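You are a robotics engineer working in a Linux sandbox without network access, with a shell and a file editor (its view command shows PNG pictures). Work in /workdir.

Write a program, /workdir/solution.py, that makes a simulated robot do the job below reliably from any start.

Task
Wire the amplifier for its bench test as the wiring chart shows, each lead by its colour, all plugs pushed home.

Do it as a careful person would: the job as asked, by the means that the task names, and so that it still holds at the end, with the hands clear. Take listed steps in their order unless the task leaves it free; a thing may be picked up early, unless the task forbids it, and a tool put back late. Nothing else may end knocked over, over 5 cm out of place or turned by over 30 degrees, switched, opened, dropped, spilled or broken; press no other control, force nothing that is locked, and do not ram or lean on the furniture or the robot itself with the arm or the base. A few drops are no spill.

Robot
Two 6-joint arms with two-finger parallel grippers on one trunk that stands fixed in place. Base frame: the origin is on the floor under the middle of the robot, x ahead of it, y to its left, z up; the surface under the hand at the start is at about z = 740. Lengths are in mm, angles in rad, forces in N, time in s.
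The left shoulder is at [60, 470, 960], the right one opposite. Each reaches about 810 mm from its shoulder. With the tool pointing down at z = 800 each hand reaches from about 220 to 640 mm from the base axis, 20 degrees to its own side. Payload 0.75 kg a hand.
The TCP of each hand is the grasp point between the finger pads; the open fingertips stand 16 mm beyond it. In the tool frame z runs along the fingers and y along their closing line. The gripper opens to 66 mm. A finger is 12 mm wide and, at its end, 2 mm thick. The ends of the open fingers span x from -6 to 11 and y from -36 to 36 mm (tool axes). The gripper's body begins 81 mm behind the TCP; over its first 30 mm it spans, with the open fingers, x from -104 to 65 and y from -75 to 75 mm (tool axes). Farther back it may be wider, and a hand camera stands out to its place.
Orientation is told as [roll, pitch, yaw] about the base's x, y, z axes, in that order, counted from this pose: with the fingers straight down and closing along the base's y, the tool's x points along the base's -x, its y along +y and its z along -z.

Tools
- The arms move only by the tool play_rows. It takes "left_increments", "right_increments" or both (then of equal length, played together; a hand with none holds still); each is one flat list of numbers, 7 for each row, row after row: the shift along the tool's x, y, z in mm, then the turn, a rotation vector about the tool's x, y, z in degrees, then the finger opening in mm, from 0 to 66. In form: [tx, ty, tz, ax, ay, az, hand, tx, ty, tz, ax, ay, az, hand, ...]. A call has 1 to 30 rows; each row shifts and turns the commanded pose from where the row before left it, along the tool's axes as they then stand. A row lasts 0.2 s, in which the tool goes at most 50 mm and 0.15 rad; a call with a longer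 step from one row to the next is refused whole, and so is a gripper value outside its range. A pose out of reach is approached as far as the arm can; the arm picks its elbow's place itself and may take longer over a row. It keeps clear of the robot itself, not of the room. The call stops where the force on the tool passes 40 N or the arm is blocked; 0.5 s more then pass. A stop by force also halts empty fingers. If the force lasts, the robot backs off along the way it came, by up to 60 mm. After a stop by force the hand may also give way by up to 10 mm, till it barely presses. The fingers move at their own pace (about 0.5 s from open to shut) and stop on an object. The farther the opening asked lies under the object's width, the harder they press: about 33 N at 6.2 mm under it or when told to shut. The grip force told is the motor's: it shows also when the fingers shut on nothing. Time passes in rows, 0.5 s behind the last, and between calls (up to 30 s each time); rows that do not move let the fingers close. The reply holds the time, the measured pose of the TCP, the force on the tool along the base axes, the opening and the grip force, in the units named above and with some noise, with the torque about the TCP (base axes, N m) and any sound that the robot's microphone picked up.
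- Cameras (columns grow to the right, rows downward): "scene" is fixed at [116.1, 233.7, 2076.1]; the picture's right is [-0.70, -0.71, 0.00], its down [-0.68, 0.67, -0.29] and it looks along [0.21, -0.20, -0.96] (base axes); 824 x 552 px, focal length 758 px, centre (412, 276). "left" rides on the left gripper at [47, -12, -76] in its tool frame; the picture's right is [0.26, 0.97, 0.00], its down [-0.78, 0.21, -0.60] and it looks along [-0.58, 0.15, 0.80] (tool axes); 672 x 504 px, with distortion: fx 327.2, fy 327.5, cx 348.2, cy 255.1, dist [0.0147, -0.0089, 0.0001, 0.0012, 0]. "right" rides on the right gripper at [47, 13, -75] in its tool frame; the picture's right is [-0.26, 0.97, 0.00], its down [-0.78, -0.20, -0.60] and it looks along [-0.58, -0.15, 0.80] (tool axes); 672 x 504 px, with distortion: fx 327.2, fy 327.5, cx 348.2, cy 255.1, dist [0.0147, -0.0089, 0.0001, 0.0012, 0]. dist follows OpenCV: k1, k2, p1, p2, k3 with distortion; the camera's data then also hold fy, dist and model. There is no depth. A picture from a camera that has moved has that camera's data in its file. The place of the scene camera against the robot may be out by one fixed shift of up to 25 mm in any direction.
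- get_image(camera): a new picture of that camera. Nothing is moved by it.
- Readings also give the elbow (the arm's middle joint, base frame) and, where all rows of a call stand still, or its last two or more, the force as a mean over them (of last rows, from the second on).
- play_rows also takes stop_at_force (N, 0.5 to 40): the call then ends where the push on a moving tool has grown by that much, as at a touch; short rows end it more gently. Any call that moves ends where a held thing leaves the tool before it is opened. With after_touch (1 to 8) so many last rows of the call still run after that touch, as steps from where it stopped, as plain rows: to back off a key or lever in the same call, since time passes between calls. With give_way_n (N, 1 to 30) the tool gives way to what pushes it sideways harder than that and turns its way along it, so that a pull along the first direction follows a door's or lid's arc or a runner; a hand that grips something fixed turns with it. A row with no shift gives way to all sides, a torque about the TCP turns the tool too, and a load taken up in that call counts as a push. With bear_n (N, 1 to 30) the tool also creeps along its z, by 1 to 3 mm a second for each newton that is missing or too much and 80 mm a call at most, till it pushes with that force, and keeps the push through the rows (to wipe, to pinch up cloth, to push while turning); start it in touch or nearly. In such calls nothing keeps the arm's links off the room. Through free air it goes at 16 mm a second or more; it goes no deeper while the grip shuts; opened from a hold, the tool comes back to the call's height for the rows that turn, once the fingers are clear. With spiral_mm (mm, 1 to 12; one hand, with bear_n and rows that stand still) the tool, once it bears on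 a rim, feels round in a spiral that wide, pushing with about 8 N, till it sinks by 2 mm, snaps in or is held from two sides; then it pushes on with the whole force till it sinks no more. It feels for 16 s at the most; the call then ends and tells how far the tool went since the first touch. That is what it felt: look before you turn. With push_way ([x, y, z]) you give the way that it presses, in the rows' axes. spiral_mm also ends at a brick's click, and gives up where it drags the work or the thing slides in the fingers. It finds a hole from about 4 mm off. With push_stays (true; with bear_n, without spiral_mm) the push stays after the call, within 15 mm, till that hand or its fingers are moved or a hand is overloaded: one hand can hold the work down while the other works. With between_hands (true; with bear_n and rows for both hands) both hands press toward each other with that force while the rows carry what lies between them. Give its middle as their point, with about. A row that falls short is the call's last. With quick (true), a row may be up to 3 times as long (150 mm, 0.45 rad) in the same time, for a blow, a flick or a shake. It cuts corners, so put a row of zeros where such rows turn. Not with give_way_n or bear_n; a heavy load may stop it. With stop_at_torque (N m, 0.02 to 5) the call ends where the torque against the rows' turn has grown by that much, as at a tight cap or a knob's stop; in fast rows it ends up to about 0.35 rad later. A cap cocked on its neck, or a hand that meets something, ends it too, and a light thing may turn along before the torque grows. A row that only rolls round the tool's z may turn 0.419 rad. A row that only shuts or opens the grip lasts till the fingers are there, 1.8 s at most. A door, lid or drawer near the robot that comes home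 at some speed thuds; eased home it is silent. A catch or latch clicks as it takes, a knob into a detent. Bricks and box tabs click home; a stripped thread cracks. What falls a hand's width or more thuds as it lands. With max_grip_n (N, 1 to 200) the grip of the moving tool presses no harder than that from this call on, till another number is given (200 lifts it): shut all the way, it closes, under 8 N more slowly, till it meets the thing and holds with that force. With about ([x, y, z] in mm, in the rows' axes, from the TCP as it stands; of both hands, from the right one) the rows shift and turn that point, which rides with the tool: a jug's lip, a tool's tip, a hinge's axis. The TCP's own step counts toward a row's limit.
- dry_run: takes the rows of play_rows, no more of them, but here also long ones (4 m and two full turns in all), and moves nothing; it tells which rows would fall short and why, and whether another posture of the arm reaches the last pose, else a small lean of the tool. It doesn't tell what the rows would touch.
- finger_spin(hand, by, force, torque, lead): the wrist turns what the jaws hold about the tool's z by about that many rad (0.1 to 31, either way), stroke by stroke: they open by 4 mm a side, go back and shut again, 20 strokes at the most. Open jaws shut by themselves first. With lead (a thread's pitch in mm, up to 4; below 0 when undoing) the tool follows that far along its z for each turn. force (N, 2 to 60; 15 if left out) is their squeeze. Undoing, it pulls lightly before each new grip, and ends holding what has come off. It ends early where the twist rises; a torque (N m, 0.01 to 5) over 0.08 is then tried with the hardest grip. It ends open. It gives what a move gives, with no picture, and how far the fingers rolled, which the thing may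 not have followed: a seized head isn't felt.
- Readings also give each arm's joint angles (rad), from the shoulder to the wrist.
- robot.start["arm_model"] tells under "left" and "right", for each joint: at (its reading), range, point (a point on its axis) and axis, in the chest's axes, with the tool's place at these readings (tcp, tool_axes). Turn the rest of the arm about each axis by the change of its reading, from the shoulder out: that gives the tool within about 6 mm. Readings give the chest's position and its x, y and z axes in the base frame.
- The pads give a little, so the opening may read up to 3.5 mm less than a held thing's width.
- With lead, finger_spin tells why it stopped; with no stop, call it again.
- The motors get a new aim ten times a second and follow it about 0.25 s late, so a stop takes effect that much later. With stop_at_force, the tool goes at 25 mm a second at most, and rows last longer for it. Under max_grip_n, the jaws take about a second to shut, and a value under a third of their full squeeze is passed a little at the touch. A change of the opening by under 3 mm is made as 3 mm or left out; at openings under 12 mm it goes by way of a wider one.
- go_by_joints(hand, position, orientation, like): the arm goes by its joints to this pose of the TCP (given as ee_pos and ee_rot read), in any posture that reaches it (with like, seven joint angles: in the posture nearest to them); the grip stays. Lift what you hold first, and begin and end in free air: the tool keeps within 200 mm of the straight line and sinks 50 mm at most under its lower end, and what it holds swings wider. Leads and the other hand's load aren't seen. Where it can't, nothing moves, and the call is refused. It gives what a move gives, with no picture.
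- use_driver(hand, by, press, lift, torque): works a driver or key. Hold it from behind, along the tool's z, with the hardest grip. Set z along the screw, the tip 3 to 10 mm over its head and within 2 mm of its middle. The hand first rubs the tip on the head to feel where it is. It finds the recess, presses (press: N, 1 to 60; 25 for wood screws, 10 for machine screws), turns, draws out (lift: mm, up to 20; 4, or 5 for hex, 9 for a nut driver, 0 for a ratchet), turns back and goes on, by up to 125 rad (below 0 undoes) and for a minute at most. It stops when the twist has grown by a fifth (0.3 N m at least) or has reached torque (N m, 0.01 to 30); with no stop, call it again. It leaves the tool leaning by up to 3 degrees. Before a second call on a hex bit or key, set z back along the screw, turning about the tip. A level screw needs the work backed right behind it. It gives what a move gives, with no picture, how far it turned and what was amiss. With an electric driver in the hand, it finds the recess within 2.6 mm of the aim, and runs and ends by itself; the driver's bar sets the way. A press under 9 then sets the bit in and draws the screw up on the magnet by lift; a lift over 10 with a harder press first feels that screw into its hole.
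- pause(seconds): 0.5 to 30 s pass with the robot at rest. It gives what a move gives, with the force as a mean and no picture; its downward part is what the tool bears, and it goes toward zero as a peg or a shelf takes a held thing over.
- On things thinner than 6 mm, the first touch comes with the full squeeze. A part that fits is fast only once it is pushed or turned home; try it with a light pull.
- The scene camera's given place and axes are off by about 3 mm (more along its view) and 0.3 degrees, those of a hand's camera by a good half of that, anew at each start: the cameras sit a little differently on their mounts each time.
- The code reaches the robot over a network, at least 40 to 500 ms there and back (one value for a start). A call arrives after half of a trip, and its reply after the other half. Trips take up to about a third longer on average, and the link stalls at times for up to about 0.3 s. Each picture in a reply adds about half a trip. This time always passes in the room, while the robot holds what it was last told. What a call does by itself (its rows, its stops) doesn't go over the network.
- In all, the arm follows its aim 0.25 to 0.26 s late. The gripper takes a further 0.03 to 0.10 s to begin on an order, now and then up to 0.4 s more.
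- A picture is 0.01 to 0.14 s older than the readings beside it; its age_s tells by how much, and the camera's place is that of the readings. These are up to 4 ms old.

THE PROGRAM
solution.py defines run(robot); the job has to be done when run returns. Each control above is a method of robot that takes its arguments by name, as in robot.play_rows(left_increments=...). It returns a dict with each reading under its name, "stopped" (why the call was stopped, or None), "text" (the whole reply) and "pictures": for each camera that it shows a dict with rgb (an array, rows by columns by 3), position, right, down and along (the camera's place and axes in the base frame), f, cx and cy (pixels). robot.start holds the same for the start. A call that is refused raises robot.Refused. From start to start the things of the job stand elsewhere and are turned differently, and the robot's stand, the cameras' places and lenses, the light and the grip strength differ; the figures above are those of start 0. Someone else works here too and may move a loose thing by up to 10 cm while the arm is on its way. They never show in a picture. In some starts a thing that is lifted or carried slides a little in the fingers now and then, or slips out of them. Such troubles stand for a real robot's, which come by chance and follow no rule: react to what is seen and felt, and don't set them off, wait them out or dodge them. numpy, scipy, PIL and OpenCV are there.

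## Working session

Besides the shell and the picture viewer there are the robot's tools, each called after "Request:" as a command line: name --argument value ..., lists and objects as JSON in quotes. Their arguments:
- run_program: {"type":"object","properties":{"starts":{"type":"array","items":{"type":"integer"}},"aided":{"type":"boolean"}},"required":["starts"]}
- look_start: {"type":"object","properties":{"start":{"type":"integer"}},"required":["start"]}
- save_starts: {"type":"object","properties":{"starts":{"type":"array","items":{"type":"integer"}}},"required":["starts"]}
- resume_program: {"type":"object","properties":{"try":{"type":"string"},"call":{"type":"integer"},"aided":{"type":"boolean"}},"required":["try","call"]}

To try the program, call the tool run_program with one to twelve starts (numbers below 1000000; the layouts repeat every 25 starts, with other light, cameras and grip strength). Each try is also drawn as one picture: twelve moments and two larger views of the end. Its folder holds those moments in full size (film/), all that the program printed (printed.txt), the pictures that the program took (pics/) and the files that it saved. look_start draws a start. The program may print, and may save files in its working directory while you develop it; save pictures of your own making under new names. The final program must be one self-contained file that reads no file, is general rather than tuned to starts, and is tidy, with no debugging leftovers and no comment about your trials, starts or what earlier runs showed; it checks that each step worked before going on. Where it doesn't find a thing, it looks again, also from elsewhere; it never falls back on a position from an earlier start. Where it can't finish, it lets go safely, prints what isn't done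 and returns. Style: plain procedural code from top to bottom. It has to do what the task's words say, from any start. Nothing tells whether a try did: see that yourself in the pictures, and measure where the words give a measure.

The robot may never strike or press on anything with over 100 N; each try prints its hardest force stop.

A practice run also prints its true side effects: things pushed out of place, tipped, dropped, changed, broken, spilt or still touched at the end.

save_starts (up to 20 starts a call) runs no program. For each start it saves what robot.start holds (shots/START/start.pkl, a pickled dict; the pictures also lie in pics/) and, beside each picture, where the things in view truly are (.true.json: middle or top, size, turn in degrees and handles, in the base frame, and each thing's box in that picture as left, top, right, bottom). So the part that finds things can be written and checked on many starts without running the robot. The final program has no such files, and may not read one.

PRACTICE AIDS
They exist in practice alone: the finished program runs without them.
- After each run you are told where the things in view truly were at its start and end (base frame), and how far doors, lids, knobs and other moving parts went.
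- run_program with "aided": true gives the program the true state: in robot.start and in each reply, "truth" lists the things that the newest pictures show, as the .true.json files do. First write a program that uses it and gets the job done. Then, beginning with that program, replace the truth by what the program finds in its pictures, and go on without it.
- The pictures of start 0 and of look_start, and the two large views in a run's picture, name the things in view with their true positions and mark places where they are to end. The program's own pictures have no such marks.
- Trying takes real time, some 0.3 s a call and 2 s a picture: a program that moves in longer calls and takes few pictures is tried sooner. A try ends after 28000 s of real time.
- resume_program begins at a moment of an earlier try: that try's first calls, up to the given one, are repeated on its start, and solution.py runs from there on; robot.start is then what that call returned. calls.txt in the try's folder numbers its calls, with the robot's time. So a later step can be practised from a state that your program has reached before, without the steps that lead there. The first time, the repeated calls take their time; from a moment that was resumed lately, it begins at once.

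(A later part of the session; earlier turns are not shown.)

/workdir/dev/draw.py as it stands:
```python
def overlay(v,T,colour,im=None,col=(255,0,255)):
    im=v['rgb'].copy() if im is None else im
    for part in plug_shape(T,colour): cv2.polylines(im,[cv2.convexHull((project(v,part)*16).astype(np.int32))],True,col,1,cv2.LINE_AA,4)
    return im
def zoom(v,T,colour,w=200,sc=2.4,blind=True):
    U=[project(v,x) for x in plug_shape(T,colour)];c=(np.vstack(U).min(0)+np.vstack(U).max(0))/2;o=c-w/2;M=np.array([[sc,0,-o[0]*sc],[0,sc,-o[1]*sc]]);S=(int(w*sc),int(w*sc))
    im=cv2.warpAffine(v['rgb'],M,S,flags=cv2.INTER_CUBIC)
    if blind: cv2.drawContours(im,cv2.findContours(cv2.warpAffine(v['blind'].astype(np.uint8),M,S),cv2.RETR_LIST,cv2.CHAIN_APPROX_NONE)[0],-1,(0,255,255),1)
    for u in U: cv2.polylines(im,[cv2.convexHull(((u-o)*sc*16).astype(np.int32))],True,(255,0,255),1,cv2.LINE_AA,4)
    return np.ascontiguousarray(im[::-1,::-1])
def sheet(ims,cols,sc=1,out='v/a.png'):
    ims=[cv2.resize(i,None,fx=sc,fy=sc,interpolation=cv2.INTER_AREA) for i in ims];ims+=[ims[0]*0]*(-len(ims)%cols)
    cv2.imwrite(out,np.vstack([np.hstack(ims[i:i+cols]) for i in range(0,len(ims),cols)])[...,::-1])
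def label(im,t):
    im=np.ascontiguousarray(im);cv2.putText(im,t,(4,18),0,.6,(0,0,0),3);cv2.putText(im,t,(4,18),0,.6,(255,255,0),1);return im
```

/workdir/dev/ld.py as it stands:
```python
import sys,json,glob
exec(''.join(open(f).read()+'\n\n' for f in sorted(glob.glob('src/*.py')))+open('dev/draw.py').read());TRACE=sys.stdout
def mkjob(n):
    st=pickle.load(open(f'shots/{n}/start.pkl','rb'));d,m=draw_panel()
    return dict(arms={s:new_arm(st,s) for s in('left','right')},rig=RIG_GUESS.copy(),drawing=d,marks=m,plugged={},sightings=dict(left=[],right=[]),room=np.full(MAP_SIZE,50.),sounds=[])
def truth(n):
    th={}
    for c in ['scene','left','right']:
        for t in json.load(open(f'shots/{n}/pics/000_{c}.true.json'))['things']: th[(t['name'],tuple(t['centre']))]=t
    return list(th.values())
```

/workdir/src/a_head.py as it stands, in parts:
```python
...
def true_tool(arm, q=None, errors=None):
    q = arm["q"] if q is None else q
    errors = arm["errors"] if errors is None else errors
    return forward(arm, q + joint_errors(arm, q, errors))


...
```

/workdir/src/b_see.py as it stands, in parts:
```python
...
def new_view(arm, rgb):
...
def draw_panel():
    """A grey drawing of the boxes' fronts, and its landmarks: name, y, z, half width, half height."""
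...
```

```bash
cd /workdir && cat > dev/rv.py <<'E'
exec(open('dev/ld.py').read())
import copy
def load(run):
    d=glob.glob(f'runs/{run}*')[0] if not os.path.isdir(f'runs/{run}') else f'runs/{run}';L=pickle.load(open(d+'/log.pkl','rb'));job=L['job'];job['drawing']=draw_panel()[0]
    files=[f for f in sorted(glob.glob(d+'/pics/*.png'),key=lambda f:int(os.path.basename(f).split('_')[0])) if not os.path.basename(f).startswith('000_')]
    if len(files)!=len(L['log']): print('files',len(files),len(L['log']))
    for e,f in zip(L['log'],files): e['file']=f
    return job,L['log']
def view_of(job,e):
    a=dict(job['arms'][e['side']]);a.update(q=e['q'],gap=e['gap'],errors=e['errors'],held=e['held']);job['rig']=e['rig'];job['plugged']=e.get('plugged',set())
    return new_view(a,np.ascontiguousarray(cv2.imread(e['file'])[...,::-1]))
if __name__=='__main__' and len(sys.argv)>2 and sys.argv[0].endswith('rv.py'):
    job,G=load(sys.argv[1]);sel=sys.argv[2];ims=[];w=int(sys.argv[3]) if len(sys.argv)>3 else 200
    idx=[int(i) for i in sel.split(',')] if sel[0].isdigit() else [i for i,e in enumerate(G) if (e['tag'] or '').startswith(tuple(sel.split(',')))]
    for i in idx[:24]:
        e=G[i];v=view_of(job,e);fit=e.get('fit') or (e['held'] and (e['held']['colour'],true_tool(v['arm'])@e['held']['pose']))
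        if fit and w: im=zoom(v,fit[1],fit[0],w,400/w,False)
        else:
            im=v['rgb'].copy()
            for c,T in ([fit] if fit else [])+e.get('fits',[]): overlay(v,T,c,im)
            im=im[::-1,::-1]
            if w: im=cv2.resize(im,(400,400))
        ims.append(label(im,f"{i} {e['side'][0]} {e['tag']}"))
    sheet(ims,min(len(ims),4 if w else 3),1 if w or len(ims)<3 else .9)
E
python3 dev/rv.py 013_start12 25,33,36,37,39,41,42,46,47 0; grep -A3 "PIC.*inspect" runs/013*/trace.txt | grep -c PIC; grep -h "in socket" runs/013*/trace.txt
```

```text
12
   in socket tester A [-0.2  0.4 -1.1] agree 0.98
   in socket tester B [-0.2 -0.3 -0.1] agree 0.89
   in socket tester REF [-0.6 -0.  -0.2] agree 0.67
   in socket CH1 [ 0.4 -0.1 -0.7] agree 1.00
   in socket CH3 [ 0.2 -0.3 -0.3] agree 0.99
   in socket DC [-0.6 -0.4 -0.1] agree 0.93
   in socket REF [ 0.3 -0.4 -0.7] agree 0.97
   in socket TRIG [ 0.3 -0.4 -0.2] agree 1.00
   in socket battery OUT [-0.2 -0.2  0.2] agree 0.85
   in socket trigger OUT [-0.1  0.2 -0.6] agree 1.00
   in socket tester REF [ 0.1 -0.9  0.2] agree 0.83
   in socket tester A [ 0.5 -0.4 -0.7] agree 0.94
   in socket tester B [ 0.7 -0.7 -0.1] agree 0.85
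   in socket CH3 [ 0.  -0.2 -0.5] agree 0.95
   in socket CH1 [ 0.3  0.5 -0.6] agree 1.00
   in socket REF [ 0.3 -0.6 -0.6] agree 0.97
   in socket DC [-0.7 -0.5  0. ] agree 0.93
   in socket TRIG [-0.2 -0.4 -0.2] agree 0.98
   in socket battery OUT [ 0.2 -0.1  0.2] agree 0.88
   in socket trigger OUT [ 0.2 -0.1 -0.9] agree 0.99
   in socket tester REF [ 0.6 -0.1 -0. ] agree 0.67
   in socket tester A [ 0.4 -0.3 -1.3] agree 0.96
   in socket tester B [ 0.2 -0.2 -0.2] agree 0.84
   in socket CH3 [ 0.5 -0.4 -0.5] agree 0.99
   in socket CH1 [ 0.3  0.1 -0.7] agree 0.99
   in socket DC [-0.7 -0.2 -0.2] agree 0.95
   in socket TRIG [ 0.1 -0.3 -0.4] agree 0.97
   in socket REF [ 0.5 -0.6 -0.9] agree 0.89
   in socket battery OUT [-0.3  0.1 -0. ] agree 1.00
   in socket trigger OUT [ 0.1  0.1 -1. ] agree 0.99
```

View /workdir/v/a.png

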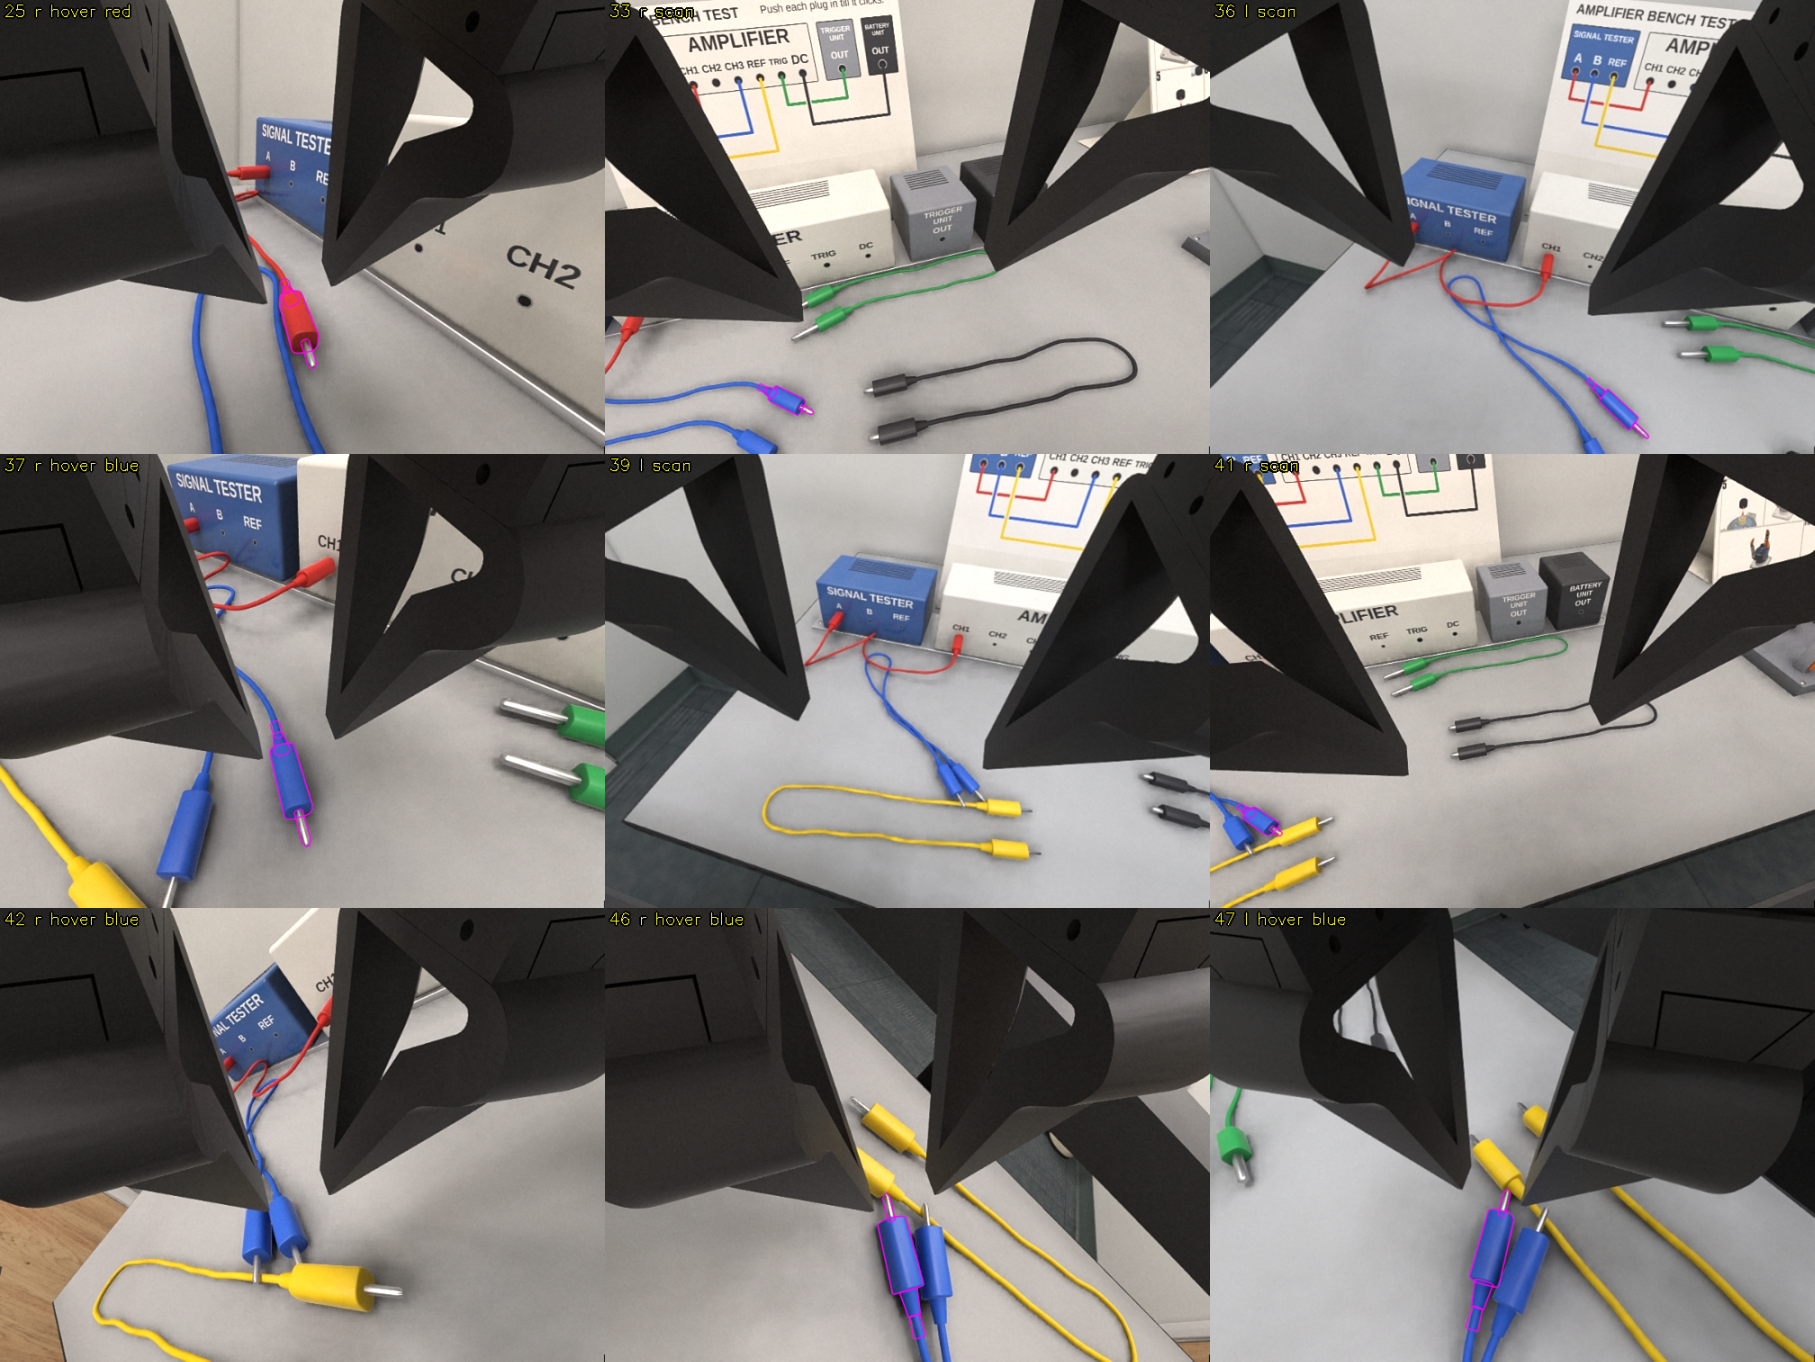

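```bash
cd /workdir && wc -l src/*.py && cat src/a_head.py src/b_see.py
```

```text
  237 src/a_head.py
  290 src/b_see.py
  226 src/c_plug.py
  155 src/d_move.py
  170 src/e_plan.py
  407 src/f_steps.py
 1485 total
"""Wire the amplifier for its bench test.

The lettering on the boxes tells where the rig stands and how far each arm's readings are off.
Each plug is then found on the table, gripped by its body, measured in the fingers and pushed
into its socket till it snaps. Lengths are in mm and angles in rad, unless degrees are named.
"""
import itertools
import re

import cv2
import numpy as np
from scipy.optimize import least_squares
from scipy.spatial.transform import Rotation
import pickle, time, os  # DEV
np.set_printoptions(precision=1, suppress=True, linewidth=220)  # DEV
LOG = []  # DEV
def say(*a): print(*a, file=TRACE, flush=True)  # DEV
TRACE = open("trace.txt", "w")  # DEV

# The wiring chart: each lead's two sockets.
WIRING = {
    "red": ("tester A", "CH1"),
    "blue": ("tester B", "CH3"),
    "yellow": ("tester REF", "REF"),
    "green": ("trigger OUT", "TRIG"),
    "black": ("battery OUT", "DC"),
}
COLOURS = {socket: colour for colour, sockets in WIRING.items() for socket in sockets}

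# The rig's frame lies amid the amplifier's sockets: x into the fronts, y to the left, z up.
TABLE = 740.0
SOCKET_HEIGHT = 38.0
SOCKETS = {  # y, diameter of the hole
    "tester A": (320, 4.4), "tester B": (270, 4.4), "tester REF": (220, 4.4),
    "CH1": (130, 4.4), "CH2": (78, 4.4), "CH3": (26, 4.4), "REF": (-26, 4.4),
    "TRIG": (-78, 7.0), "DC": (-130, 6.0), "trigger OUT": (-230, 7.0), "battery OUT": (-335, 6.0),
}
BOXES = [  # y, half width, z of the top, grey of the front
    (270, 85, 54, 65), (0, 165, 70, 170), (-230, 45, 54, 110), (-335, 40, 54, 50),
]
TITLES = [  # text, y, z, size of the type
    ("SIGNAL TESTER", 270, 41.4, 16.6), ("AMPLIFIER", 0, 54.1, 22.7),
    ("TRIGGER", -230, 44, 11.1), ("UNIT", -230, 32, 11.1),
    ("BATTERY", -335, 44, 11.0), ("UNIT", -335, 32, 11.1),
]
LETTERING = TITLES + [(name.split()[-1], y, 17.1, 12.5) for name, (y, _) in SOCKETS.items()]
LETTER_WIDTHS = {"ABCDHNRU": 72, "EPSY": 67, "FLT": 61, "GO": 78, "I ": 28, "M": 83, "123": 56}
PANEL_SCALE = 3  # pixels per mm in the drawing of the fronts
PANEL_CORNER = (380, 90)  # y and z of that drawing's first pixel

# A plug's frame lies where its pin leaves its body, with x along the pin.
BODY, BOOT = 32.0, 10.0
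PLUGS = {  # half width of the body, how square it is, pin length, pin radius
    "red": (6.35, 3.6, 14.0, 1.9), "blue": (6.35, 3.6, 14.0, 1.9), "yellow": (6.35, 3.6, 14.0, 1.9),
    "green": (7.32, 3.6, 30.0, 3.2), "black": (6.27, 4.4, 9.5, 2.75),
}
HELD_DOUBT = (3, 0.7, 2, 10, 3, 1.5)  # of a plug's pose in the fingers: mm and degrees

MAP_CORNER, MAP_SIZE = (170, -540), (420, 940)  # the part of the table that is mapped

# The hand, in the tool's frame.
OPEN = 66.0
FINGER = [  # sections: z, x from and to, y from and to (beyond half the opening)
    (16, -1, 8, 0, 2), (-38, -20, 17.5, 4, 25), (-50, -24, 27, 5, 27), (-62, -28, 29, 6, 28),
    (-81, -22, 22, 6, 28),
]
HAND_BLOCKS = [  # lowest and highest corners of the rail, the two cameras and the wrist
    ((-38, -75, -115), (32, 75, -81)), ((-112, -22, -145), (-40, 22, -81)),
    ((32, -26, -97), (65, 26, -68)), ((-36, -36, -230), (36, 36, -115)),
]

# The arms' joints, counted as in link_frames.
JOINT_AXES = (2, 1, 1, 2, 1, 2)
JOINT_LOW = np.array([-1.9, -0.6, 0.42, -2.9, 0.25, -2.9])
JOINT_HIGH = np.array([1.9, 1.33, 2.7, 2.9, 2.05, 2.9])
STIFFNESS = np.array([190, 330, 385, 70, 140, 20]) * 1000.0  # N mm per rad
DEAD_BAND = np.array([1.5, 3, 4, 1.5, 1.5, 1.5]) / 1000  # a joint isn't turned back for less
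LAG_GAINS = np.array([0.8, 1, 1, 0.6, 0.6, 0.6])
SAG_SHARE = np.array([0.75, 0.5, 0.75, 0.75, 0.75, 0.75])  # of a miss; the rest is put down to friction
# How far an arm may be off: joint offsets, sag, shift and turn of its camera on the mount.
ARM_DOUBT = np.array([0.03, 0.02, 0.02, 0.05, 0.05, 0.05] + [0.008] * 4 + [1.5] * 3 + [0.004] * 3)
RIG_GUESS = np.array([530.0, -110.0, TABLE + SOCKET_HEIGHT, 0.0])
RIG_DOUBT = np.array([80.0, 150.0, 1.0, 0.15])

# Places to look from: x, y, z, yaw and tilt of the tool in degrees.
PANEL_VIEWS = {
    "left": [(330, 60, 950, 0, 42), (370, 200, 920, 0, 40), (370, 90, 900, -45, 28),
             (350, -40, 900, -10, 35), (420, 150, 850, -5, 25), (370, 40, 890, 30, 25)],
    "right": [(330, -130, 950, 0, 42), (370, -330, 920, 0, 40), (370, -210, 900, 45, 25),
              (350, -10, 900, 10, 35), (420, -280, 850, 5, 25), (370, -170, 890, -30, 25)],
}
TABLE_VIEWS = [
    ("left", (350, 40, 980, 0, 15)), ("left", (250, 40, 980, 0, 8)),
    ("right", (350, -240, 980, 0, 15)), ("right", (250, -240, 980, 0, 8)),
    ("left", (370, 60, 960, -90, 10)), ("right", (370, -240, 960, 90, 10)),
    ("left", (370, 260, 960, -90, 10)), ("right", (370, -440, 960, 90, 10)),
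]
SOCKET_VIEWS = [(-35, 0, 110, 0, -5), (-65, 0, 95, 0, 25), (-75, 50, 95, -35, 25), (-75, -50, 95, 35, 25)]
PARKED = (290, 400, 1000)

HOVER = 55.0  # how far back along the fingers the hand waits before a grip
AWKWARD = 3.0  # the cost of a grip above which the plug is better laid down elsewhere first
CORD_REACH = 400.0  # how far a plug may be taken from its lead's other end
PROBES = [(0, 0), (0, 2), (0, -2), (2, 0), (-2, 0)]  # where a pin tries for its hole: y, z
ROUNDS, TRIES = 4, 7  # over all sockets, and for each socket in a round


class Setback(Exception):
    """A step didn't work out."""


# ---------------------------------------------------------------- poses and kinematics

def shift(x, y, z):
    T = np.eye(4)
    T[:3, 3] = x, y, z
    return T


def turn(axis, angle):
    """The turn about the x, y or z axis (0, 1, 2) for one angle or an array of them."""
    i, j = (axis + 1) % 3, (axis + 2) % 3
    T = np.zeros(np.shape(angle) + (4, 4))
    T[..., 3, 3] = T[..., axis, axis] = 1
    T[..., i, i] = T[..., j, j] = np.cos(angle)
    T[..., j, i] = np.sin(angle)
    T[..., i, j] = -np.sin(angle)
    return T


def twist(step):
    """The pose made of a shift and a rotation vector."""
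    T = shift(*step[:3])
    T[:3, :3] = cv2.Rodrigues(np.array(step[3:], float))[0]
    return T


def untwist(T):
    return np.r_[T[:3, 3], Rotation.from_matrix(T[:3, :3]).as_rotvec()]


def inverse(T):
    return np.linalg.inv(T)


def place(T, points):
    return np.asarray(points, float) @ T[:3, :3].T + T[:3, 3]


def heading(T):
    return np.arctan2(T[1, 0], T[0, 0])


def lean(tilt, roll=0.0):
    """The tool pointing down, then forward by tilt and to the left by roll (degrees)."""
    return turn(0, np.radians(roll)) @ turn(1, np.pi - np.radians(tilt))


def link_frames(arm, q):
    """The frames of the six joints and of the tool, for one posture or an array of them."""
    frames, T = [], shift(*arm["shoulder"])
    for axis, angle, length in zip(JOINT_AXES, np.moveaxis(q, -1, 0), arm["lengths"]):
        frames.append(T @ turn(axis, angle))
        T = frames[-1] @ shift(0, 0, length)
    return frames + [T]


def forward(arm, q):
    return link_frames(arm, q)[-1]


def levers(arm, q):
    """How the TCP moves with each joint."""
    *frames, tool = link_frames(arm, q)
    return np.stack([np.cross(F[..., :3, axis], tool[..., :3, 3] - F[..., :3, 3])
                     for F, axis in zip(frames, JOINT_AXES)], -2)


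def posture(arm, T):
    """The joint angles for a tool pose; out of reach, the elbow comes out straight."""
    _, upper, fore, _, _, hand = arm["lengths"]
    x, y, z = T[:3, 3] - hand * T[:3, 2] - arm["shoulder"]
    cosine = (x * x + y * y + z * z - upper ** 2 - fore ** 2) / (2 * upper * fore)
    bend = np.arccos(np.clip(cosine, -1, 1))
    slope = np.arctan2(np.hypot(x, y), z)
    slope -= np.arctan2(fore * np.sin(bend), upper + fore * np.cos(bend))
    W = (turn(2, np.arctan2(y, x)) @ turn(1, slope + bend)).T @ T
    return np.array([np.arctan2(y, x), slope, bend, np.arctan2(W[1, 2], W[0, 2]),
                     np.arccos(np.clip(W[2, 2], -1, 1)), np.arctan2(W[2, 1], -W[2, 0])])


def joint_errors(arm, q, errors):
    """True angles minus their readings: fixed offsets, and sag under the arm's weight."""
    return errors[:6] + levers(arm, q)[..., 2] / 400 * np.r_[0, errors[6:10], 0]


def true_tool(arm, q=None, errors=None):
    q = arm["q"] if q is None else q
    errors = arm["errors"] if errors is None else errors
    return forward(arm, q + joint_errors(arm, q, errors))


def readings_for(arm, T):
    """The joint readings at which the tool truly is at T."""
    q = posture(arm, T)
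    return q - joint_errors(arm, q - arm["errors"][:6], arm["errors"])


def read_tool(reply, side):
    T = shift(*reply[side + "_ee_pos"])
    T[:3, :3] = Rotation.from_euler("xyz", reply[side + "_ee_rot"]).as_matrix()
    return T @ lean(0)


def new_arm(start, side):
    model, picture = start["arm_model"][side], start["pictures"][side]
    points = np.array(model["point"])
    shoulder, elbow, wrist = points[[1, 3, 5]]
    upper, fore, hand = np.linalg.norm(np.diff([shoulder, elbow, wrist, model["tcp"]], axis=0), axis=1)
    camera = shift(*picture["position"])
    axes = np.transpose([picture["right"], picture["down"], picture["along"]])
    camera[:3, :3] = Rotation.from_matrix(axes).as_matrix()
    tool = read_tool(start, side)
    arm = {
        "side": side, "outward": 1 if side == "left" else -1,
        "shoulder": shoulder + start["chest position"], "lengths": (0, upper, fore, 0, 0, hand),
        "mount": inverse(tool) @ camera, "errors": np.zeros(len(ARM_DOUBT)),
        "lens": (picture["f"], picture.get("fy", picture["f"]), picture["cx"], picture["cy"]),
        "distortion": np.array(picture.get("dist", np.zeros(5)), float),
        "sag": np.array([0, -22, -6, 0, 0, 0]) / 1000, "friction": np.array([3, 17, 7, 2, 3, 2]) / 1000,
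        "way": np.ones(6), "lag doubt": 1.0, "aim": tool, "opening": OPEN, "gap": start[side + "_finger_gap"],
        "held": None, "parked": False, "adrift": True, "fingertips": {-1: [], 1: []},
    }
    arm["q"] = posture(arm, tool)
    return arm


# ---------------------------------------------------------------- pictures

def listen(job, reply):
    job["sounds"] += re.findall("snap|pop", str(reply.get("heard")))


def look(job, arm):
    """A new picture from the arm's camera, with what is needed to place it."""
    reply = job["robot"].get_image(camera=arm["side"])
    listen(job, reply)
    rgb = reply["pictures"][arm["side"]]["rgb"]
    LOG.append(dict(side=arm["side"], rgb=rgb, q=arm["q"].copy(), gap=arm["gap"], errors=arm["errors"].copy(), rig=job["rig"].copy(), held=arm["held"] and {k: v for k, v in arm["held"].items() if k != "blind"}, tag=job.get("tag"), plugged=set(job["plugged"]))); say("   PIC", len(LOG) - 1, job.get("tag"))  # DEV
    return new_view(arm, np.ascontiguousarray(rgb, np.uint8))


def new_view(arm, rgb):
    grey = cv2.cvtColor(rgb, cv2.COLOR_RGB2GRAY).astype(np.float32)
    view = {"arm": arm, "q": arm["q"].copy(), "gap": arm["gap"], "rgb": rgb, "grey": grey}
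    view["camera"] = camera_pose(arm, view["q"], arm["errors"])
    fingers = silhouette(view, [place(true_tool(arm), part) for part in finger_parts(arm["gap"], 2.0)])
    view["light"] = np.percentile(grey[~fingers], 70)
    table = np.median(rgb[abs(grey / view["light"] - 1) < 0.15][::16], 0)
    view["balanced"] = rgb * (view["light"] / table).astype(np.float32)
    dull = np.ptp(rgb, axis=2) < 14 + 0.3 * grey
    view["blind"] = grow(fingers & dull & (grey < 0.65 * view["light"]), 2)
    return view


def camera_pose(arm, q, errors):
    return true_tool(arm, q, errors) @ arm["mount"] @ twist(errors[10:])


def to_pixels(arm, points):
    """Pixels of points that are given in the camera's frame."""
    fx, fy, cx, cy = arm["lens"]
    k1, k2, p1, p2, _ = arm["distortion"]
    depth = np.maximum(points[..., 2], 1.0)
    x, y = points[..., 0] / depth, points[..., 1] / depth
    xd, yd = np.clip(x, -1.5, 1.5), np.clip(y, -1.5, 1.5)
    r = xd * xd + yd * yd
    radial = 1 + k1 * r + k2 * r * r
    return np.stack([fx * (x * radial + 2 * p1 * xd * yd + p2 * (r + 2 * xd * xd)) + cx,
                     fy * (y * radial + 2 * p2 * xd * yd + p1 * (r + 2 * yd * yd)) + cy], -1)


def project(view, points):
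    return to_pixels(view["arm"], place(inverse(view["camera"]), points))


def cast(view, pixels, axis, level, frame=np.eye(4)):
    """Where the rays of these pixels meet the plane on which the frame's coordinate has that level."""
    fx, fy, cx, cy = view["arm"]["lens"]
    matrix = np.array([[fx, 0, cx], [0, fy, cy], [0, 0, 1.0]])
    flat = cv2.undistortPoints(np.array(pixels, float).reshape(-1, 1, 2), matrix, view["arm"]["distortion"])
    camera = inverse(frame) @ view["camera"]
    rays = np.c_[flat[:, 0], np.ones(len(flat))] @ camera[:3, :3].T
    return camera[:3, 3] + rays * ((level - camera[axis, 3]) / rays[:, axis])[:, None]


def sample(image, pixels, outside=0.0):
    grid = np.float32(pixels).reshape(len(pixels), -1, 2)
    values = cv2.remap(np.asarray(image, np.float32), grid, None, cv2.INTER_LINEAR, borderValue=outside)
    return values.reshape(pixels.shape[:-1])


def grow(mask, radius):
    disc = cv2.getStructuringElement(cv2.MORPH_ELLIPSE, (2 * radius + 1, 2 * radius + 1))
    return cv2.dilate(mask.astype(np.uint8), disc) > 0


def silhouette(view, parts):
    """The pixels that convex parts cover."""
    mask = np.zeros(view["grey"].shape, np.uint8)
    for part in parts:
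        corners = np.clip(project(view, part), -20000, 20000) * 8
        cv2.fillConvexPoly(mask, cv2.convexHull(corners.astype(np.int32)), 1, cv2.LINE_8, 3)
    return mask > 0


def finger_parts(gap, margin=0.0):
    """Both fingers as convex pieces in the tool's frame, each made of two rings of four corners."""
    rings = np.array([[(x, gap / 2 + y, z + margin) for x in (x0 - margin, x1 + margin)
                       for y in (y0 - margin, y1 + margin)] for z, x0, x1, y0, y1 in FINGER])
    return [np.vstack(pair) * [1, side, 1] for side in (-1, 1) for pair in zip(rings, rings[1:])]


def fingertip_pixels(arm, errors, side, inward=0.0):
    """Where the rear corner of a wide open fingertip shows, or a point of the finger that far within."""
    corner = np.array([FINGER[0][2], side * OPEN / 2, FINGER[0][0]]) + inward * np.array([-0.2, 0.3 * side, -1])
    return to_pixels(arm, place(inverse(arm["mount"] @ twist(errors[10:])), corner))


def note_fingertips(view):
    """Keep the pixels of the open fingertips that stand out in a picture: they tell how the camera sits."""
    arm = view["arm"]
    for side, tips in arm["fingertips"].items():
        expected, within = (fingertip_pixels(arm, arm["errors"], side, inward) for inward in (0, 10))
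        grid = expected + np.mgrid[-24:24:0.25, -24:24:0.25].T
        grey = sample(view["grey"], grid)
        dark, bright = np.percentile(grey, (5, 70))
        _, labels = cv2.connectedComponents(np.uint8(grey < (dark + bright) / 2))
        finger = grid[labels == np.argmax(np.bincount(labels[labels > 0], minlength=1))]
        tip = finger[np.argmax(finger @ (expected - within))]
        if bright > 2 * dark and abs(tip - expected).max() < 18:
            tips.append(tip)
    say("   tips", [np.array(t[-1]) for t in arm["fingertips"].values() if t], [fingertip_pixels(arm, arm["errors"], side) for side in (-1, 1)])  # DEV


# ---------------------------------------------------------------- the rig

def rig_frame(rig):
    return shift(*rig[:3]) @ turn(2, rig[3])


def draw_text(text):
    """White on black, 100 pixels to the size of the type."""
    cells = []
    for letter in text:
        width = next(w for letters, w in LETTER_WIDTHS.items() if letter in letters)
        cell = np.zeros((69, width), np.uint8)
        if letter != " ":
            canvas = np.zeros((160, 160), np.uint8)
            cv2.putText(canvas, letter, (20, 130), cv2.FONT_HERSHEY_SIMPLEX, 3.4, 255, 11, cv2.LINE_AA)
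            x, y, w, h = cv2.boundingRect(canvas)
            left = 2 if letter in "ATY" else 4 if letter in "CGOS23" else 6
            right = 20 if letter == "1" else 6 if letter in "HIMNU" else 3
            cell[:, left:width - right] = cv2.resize(canvas[y:y + h, x:x + w], (width - left - right, 69),
                                                     interpolation=cv2.INTER_AREA)
        cells.append(cell)
    return cv2.GaussianBlur(np.hstack(cells).astype(np.float32) / 255, (0, 0), 1.5)


def draw_panel():
    """A grey drawing of the boxes' fronts, and its landmarks: name, y, z, half width, half height."""
    y, z = np.meshgrid(PANEL_CORNER[0] - np.arange(780 * PANEL_SCALE) / PANEL_SCALE,
                       PANEL_CORNER[1] - np.arange(120 * PANEL_SCALE) / PANEL_SCALE)
    drawing = np.full(y.shape, 128.0)
    for middle, half, top, grey in BOXES:
        drawing[(abs(y - middle) < half) & (z < top)] = grey
    ink = np.where(drawing > 150, 30, 200)
    marks = []
    for text, ty, tz, size in LETTERING:
        letters = draw_text(text)
        rows, columns = letters.shape
        cover = sample(letters, np.stack([(ty - y) * 100 / size + (columns - 1) / 2,
                                          (tz - z) * 98 / size + (rows - 1) / 2], -1))
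        drawing += cover * (ink - drawing)
        width = columns * size / 100
        pieces = int(np.ceil(width / 35))
        marks += [(text, round(ty + width * ((k + 0.5) / pieces - 0.5)), round(tz),
                   round(width / pieces / 2) + 2, round(size * 0.35) + 2) for k in range(pieces)]
    for name, (sy, hole) in SOCKETS.items():
        distance = np.hypot(y - sy, z)
        for radius, grey in ((hole / 2 + 0.7, 110), (hole / 2, 28)):
            drawing += np.clip((radius - distance) * PANEL_SCALE + 0.5, 0, 1) * (grey - drawing)
        marks.append((name + " socket", sy, 0, 6, 6))
    return drawing.astype(np.float32), marks


def match_patch(job, view, frame, patch, reach, share=0.75, stride=1):
    """Seek a patch of the drawing (y, z, half width, half height) on the plane of the frame.

    At least that share of it must be in sight. Gives the likeness and the place found, in the frame.
    """
    y, z, half_y, half_z = patch
    distance = np.linalg.norm(place(frame, [0, y, z]) - view["camera"][:3, 3])
    column, row = (PANEL_CORNER[0] - y) * PANEL_SCALE, (PANEL_CORNER[1] - z) * PANEL_SCALE
    w, h = half_y * PANEL_SCALE, half_z * PANEL_SCALE
    model = job["drawing"][row - h:row + h + 1, column - w:column + w + 1]
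    blur = PANEL_SCALE * min(0.65 * distance / view["arm"]["lens"][0], 1.5)
    model = cv2.GaussianBlur(model, (0, 0), blur, borderType=cv2.BORDER_REPLICATE)[::stride, ::stride]
    model = model - model.mean()
    step = stride / PANEL_SCALE
    ys, zs = np.meshgrid(y + half_y + reach - step * np.arange(model.shape[1] + round(2 * reach / step)),
                         z + half_z + reach - step * np.arange(model.shape[0] + round(2 * reach / step)))
    pixels = project(view, place(frame, np.stack([0 * ys, ys, zs], -1)))
    seen = (sample(view["blind"], pixels, 1.0) < 0.01).astype(np.float32)
    if seen.sum() < share * model.size / 2:
        return 0.0, None
    image = (sample(view["grey"], pixels) - 128) * seen
    ones = np.ones_like(model)
    count, sum_i, sum_ii, sum_m, sum_mm, sum_im = (
        cv2.matchTemplate(a, b, cv2.TM_CCORR) for a, b in
        ((seen, ones), (image, ones), (image ** 2, ones), (seen, model), (seen, model ** 2), (image, model)))
    count = np.maximum(count, 1)
    spread_i, spread_m = sum_ii - sum_i ** 2 / count, sum_mm - sum_m ** 2 / count
    likeness = (sum_im - sum_i * sum_m / count) / np.sqrt(np.maximum(spread_i * spread_m, 1))
    usable = (spread_m > share * (model ** 2).sum()) & (spread_i > 0.03 * spread_m)
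    r, c = np.unravel_index(np.argmax(likeness * usable), likeness.shape)
    around = likeness[max(r - 1, 0):r + 2, max(c - 1, 0):c + 2]
    if not usable[r, c] or around.shape != (3, 3):
        return 0.0, None
    return likeness[r, c], np.array([0, y + reach - step * (c + peak(*around[1])),
                                     z + reach - step * (r + peak(*around[:, 1]))])


def peak(before, at, after):
    """The offset of the top of the parabola through three values."""
    return np.clip((before - after) / (2 * np.minimum(before - 2 * at + after, -1e-9)), -0.5, 0.5)


def find_title(job, view):
    """Seek the widest titles far from where they are expected; gives the two ends of the best."""
    best = (0.0, None, None)
    for text, y, z, size in TITLES[:2]:
        half = round(draw_text(text).shape[1] * size / 200)
        patch = (y, round(z), half, round(size * 0.35) + 2)
        for depth in range(-60, 61, 15):
            for roll in np.radians([-7.5, -4.5, -1.5, 1.5, 4.5, 7.5]):
                frame = rig_frame(job["rig"]) @ shift(depth, y, z) @ turn(0, roll) @ shift(0, -y, -z)
                likeness, found = match_patch(job, view, frame, patch, 130, stride=3)
                if likeness > best[0]:
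                    ends = np.array([[0, -half, 0], [0, half, 0]])
                    best = likeness, ends + [0, *patch[:2]], project(view, place(frame, found + ends))
    say("   title", best[0], best[1] is not None and best[1].mean(0))  # DEV
    return best[1:] if best[0] > 0.55 else None


def find_marks(job, view, reach):
    """The landmarks in a picture: their places on the rig and their pixels."""
    frame, points, pixels = rig_frame(job["rig"]), [], []
    camera = place(inverse(frame), view["camera"][:3, 3])
    for name, *patch in job["marks"]:
        point = np.array([0, *patch[:2]])
        distance = np.linalg.norm(point - camera)
        if name.endswith("socket") and (reach > 6 or distance > 260 or name[:-7] in job["plugged"]):
            continue
        if distance < 480 and -camera[0] > 0.4 * distance:
            likeness, found = match_patch(job, view, frame, patch, reach)
            if likeness > 0.7:
                points.append(point)
                pixels.append(project(view, place(frame, found)))
    return np.reshape(points, (-1, 3)), np.reshape(pixels, (-1, 2))


def misses(arm, rig, errors, sightings):
    """How many pixels the landmarks lie from where these figures put them."""
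    postures, points, pixels = zip(*sightings)
    to_camera = inverse(camera_pose(arm, np.array(postures), errors)) @ rig_frame(rig)
    to_camera = np.repeat(to_camera, [len(p) for p in points], axis=0)
    local = np.einsum("nij,nj->ni", to_camera[:, :3, :3], np.vstack(points)) + to_camera[:, :3, 3]
    return to_pixels(arm, local) - np.vstack(pixels)


def calibrate(job, tolerance):
    """Fit the rig's place and both arms' errors to all the landmarks seen so far."""
    arms = list(job["arms"].values())
    doubt = np.r_[RIG_DOUBT, ARM_DOUBT, ARM_DOUBT]
    guess = np.r_[RIG_GUESS, 0 * ARM_DOUBT, 0 * ARM_DOUBT]
    tips = [(k, side, np.median(seen, 0)) for k, arm in enumerate(arms)
            for side, seen in arm["fingertips"].items() if len(seen) >= 3]

    def residuals(x):
        rig, *errors = np.split(guess + x * doubt, [4, 4 + len(ARM_DOUBT)])
        off = np.vstack([misses(arm, rig, e, job["sightings"][arm["side"]])
                         for arm, e in zip(arms, errors) if job["sightings"][arm["side"]]]
                        + [2 * (fingertip_pixels(arms[k], errors[k], side) - tip) for k, side, tip in tips])
        size = (off ** 2).sum(1, keepdims=True) / tolerance ** 2 + 1e-9
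        return np.r_[(off * np.sqrt(np.log1p(size) / size)).ravel(), x]

    now = np.r_[job["rig"], arms[0]["errors"], arms[1]["errors"]]
    fit = least_squares(residuals, (now - guess) / doubt, method="lm", ftol=1e-4, max_nfev=800)
    job["rig"], arms[0]["errors"], arms[1]["errors"] = np.split(guess + fit.x * doubt, [4, 4 + len(ARM_DOUBT)])


def register(job, view, reaches, from_title=False):
    """Add a picture's landmarks to the calibration, if enough of them agree."""
    arm = view["arm"]
    sightings = job["sightings"][arm["side"]]
    before = job["rig"], [a["errors"] for a in job["arms"].values()], list(sightings)
    for reach in ([None] if from_title else []) + list(reaches):
        marks = find_title(job, view) if reach is None else find_marks(job, view, reach)
        if marks is None or len(marks[0]) < 2:
            break
        sightings[:] = before[2] + [(view["q"], *marks)]
        calibrate(job, 100.0 if reach is None else reach / 2)
        view["camera"] = camera_pose(arm, view["q"], arm["errors"])
    else:
        off = np.linalg.norm(misses(arm, job["rig"], arm["errors"], sightings[-1:]), axis=1)
        say("   marks", len(off), "good", (off < 2.5).sum(), "median %.2f" % np.median(off), "rig", job["rig"] * [1, 1, 1, 57.3], np.degrees(arm["errors"][:10]), arm["errors"][10:13])  # DEV
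        if (off < 2.5).sum() >= max(6 if from_title else 2, 0.6 * len(off)):
            return True
    say("   not registered")  # DEV
    job["rig"], errors, sightings[:] = before
    for other, kept in zip(job["arms"].values(), errors):
        other["errors"] = kept
    view["camera"] = camera_pose(arm, view["q"], arm["errors"])
    return False
```

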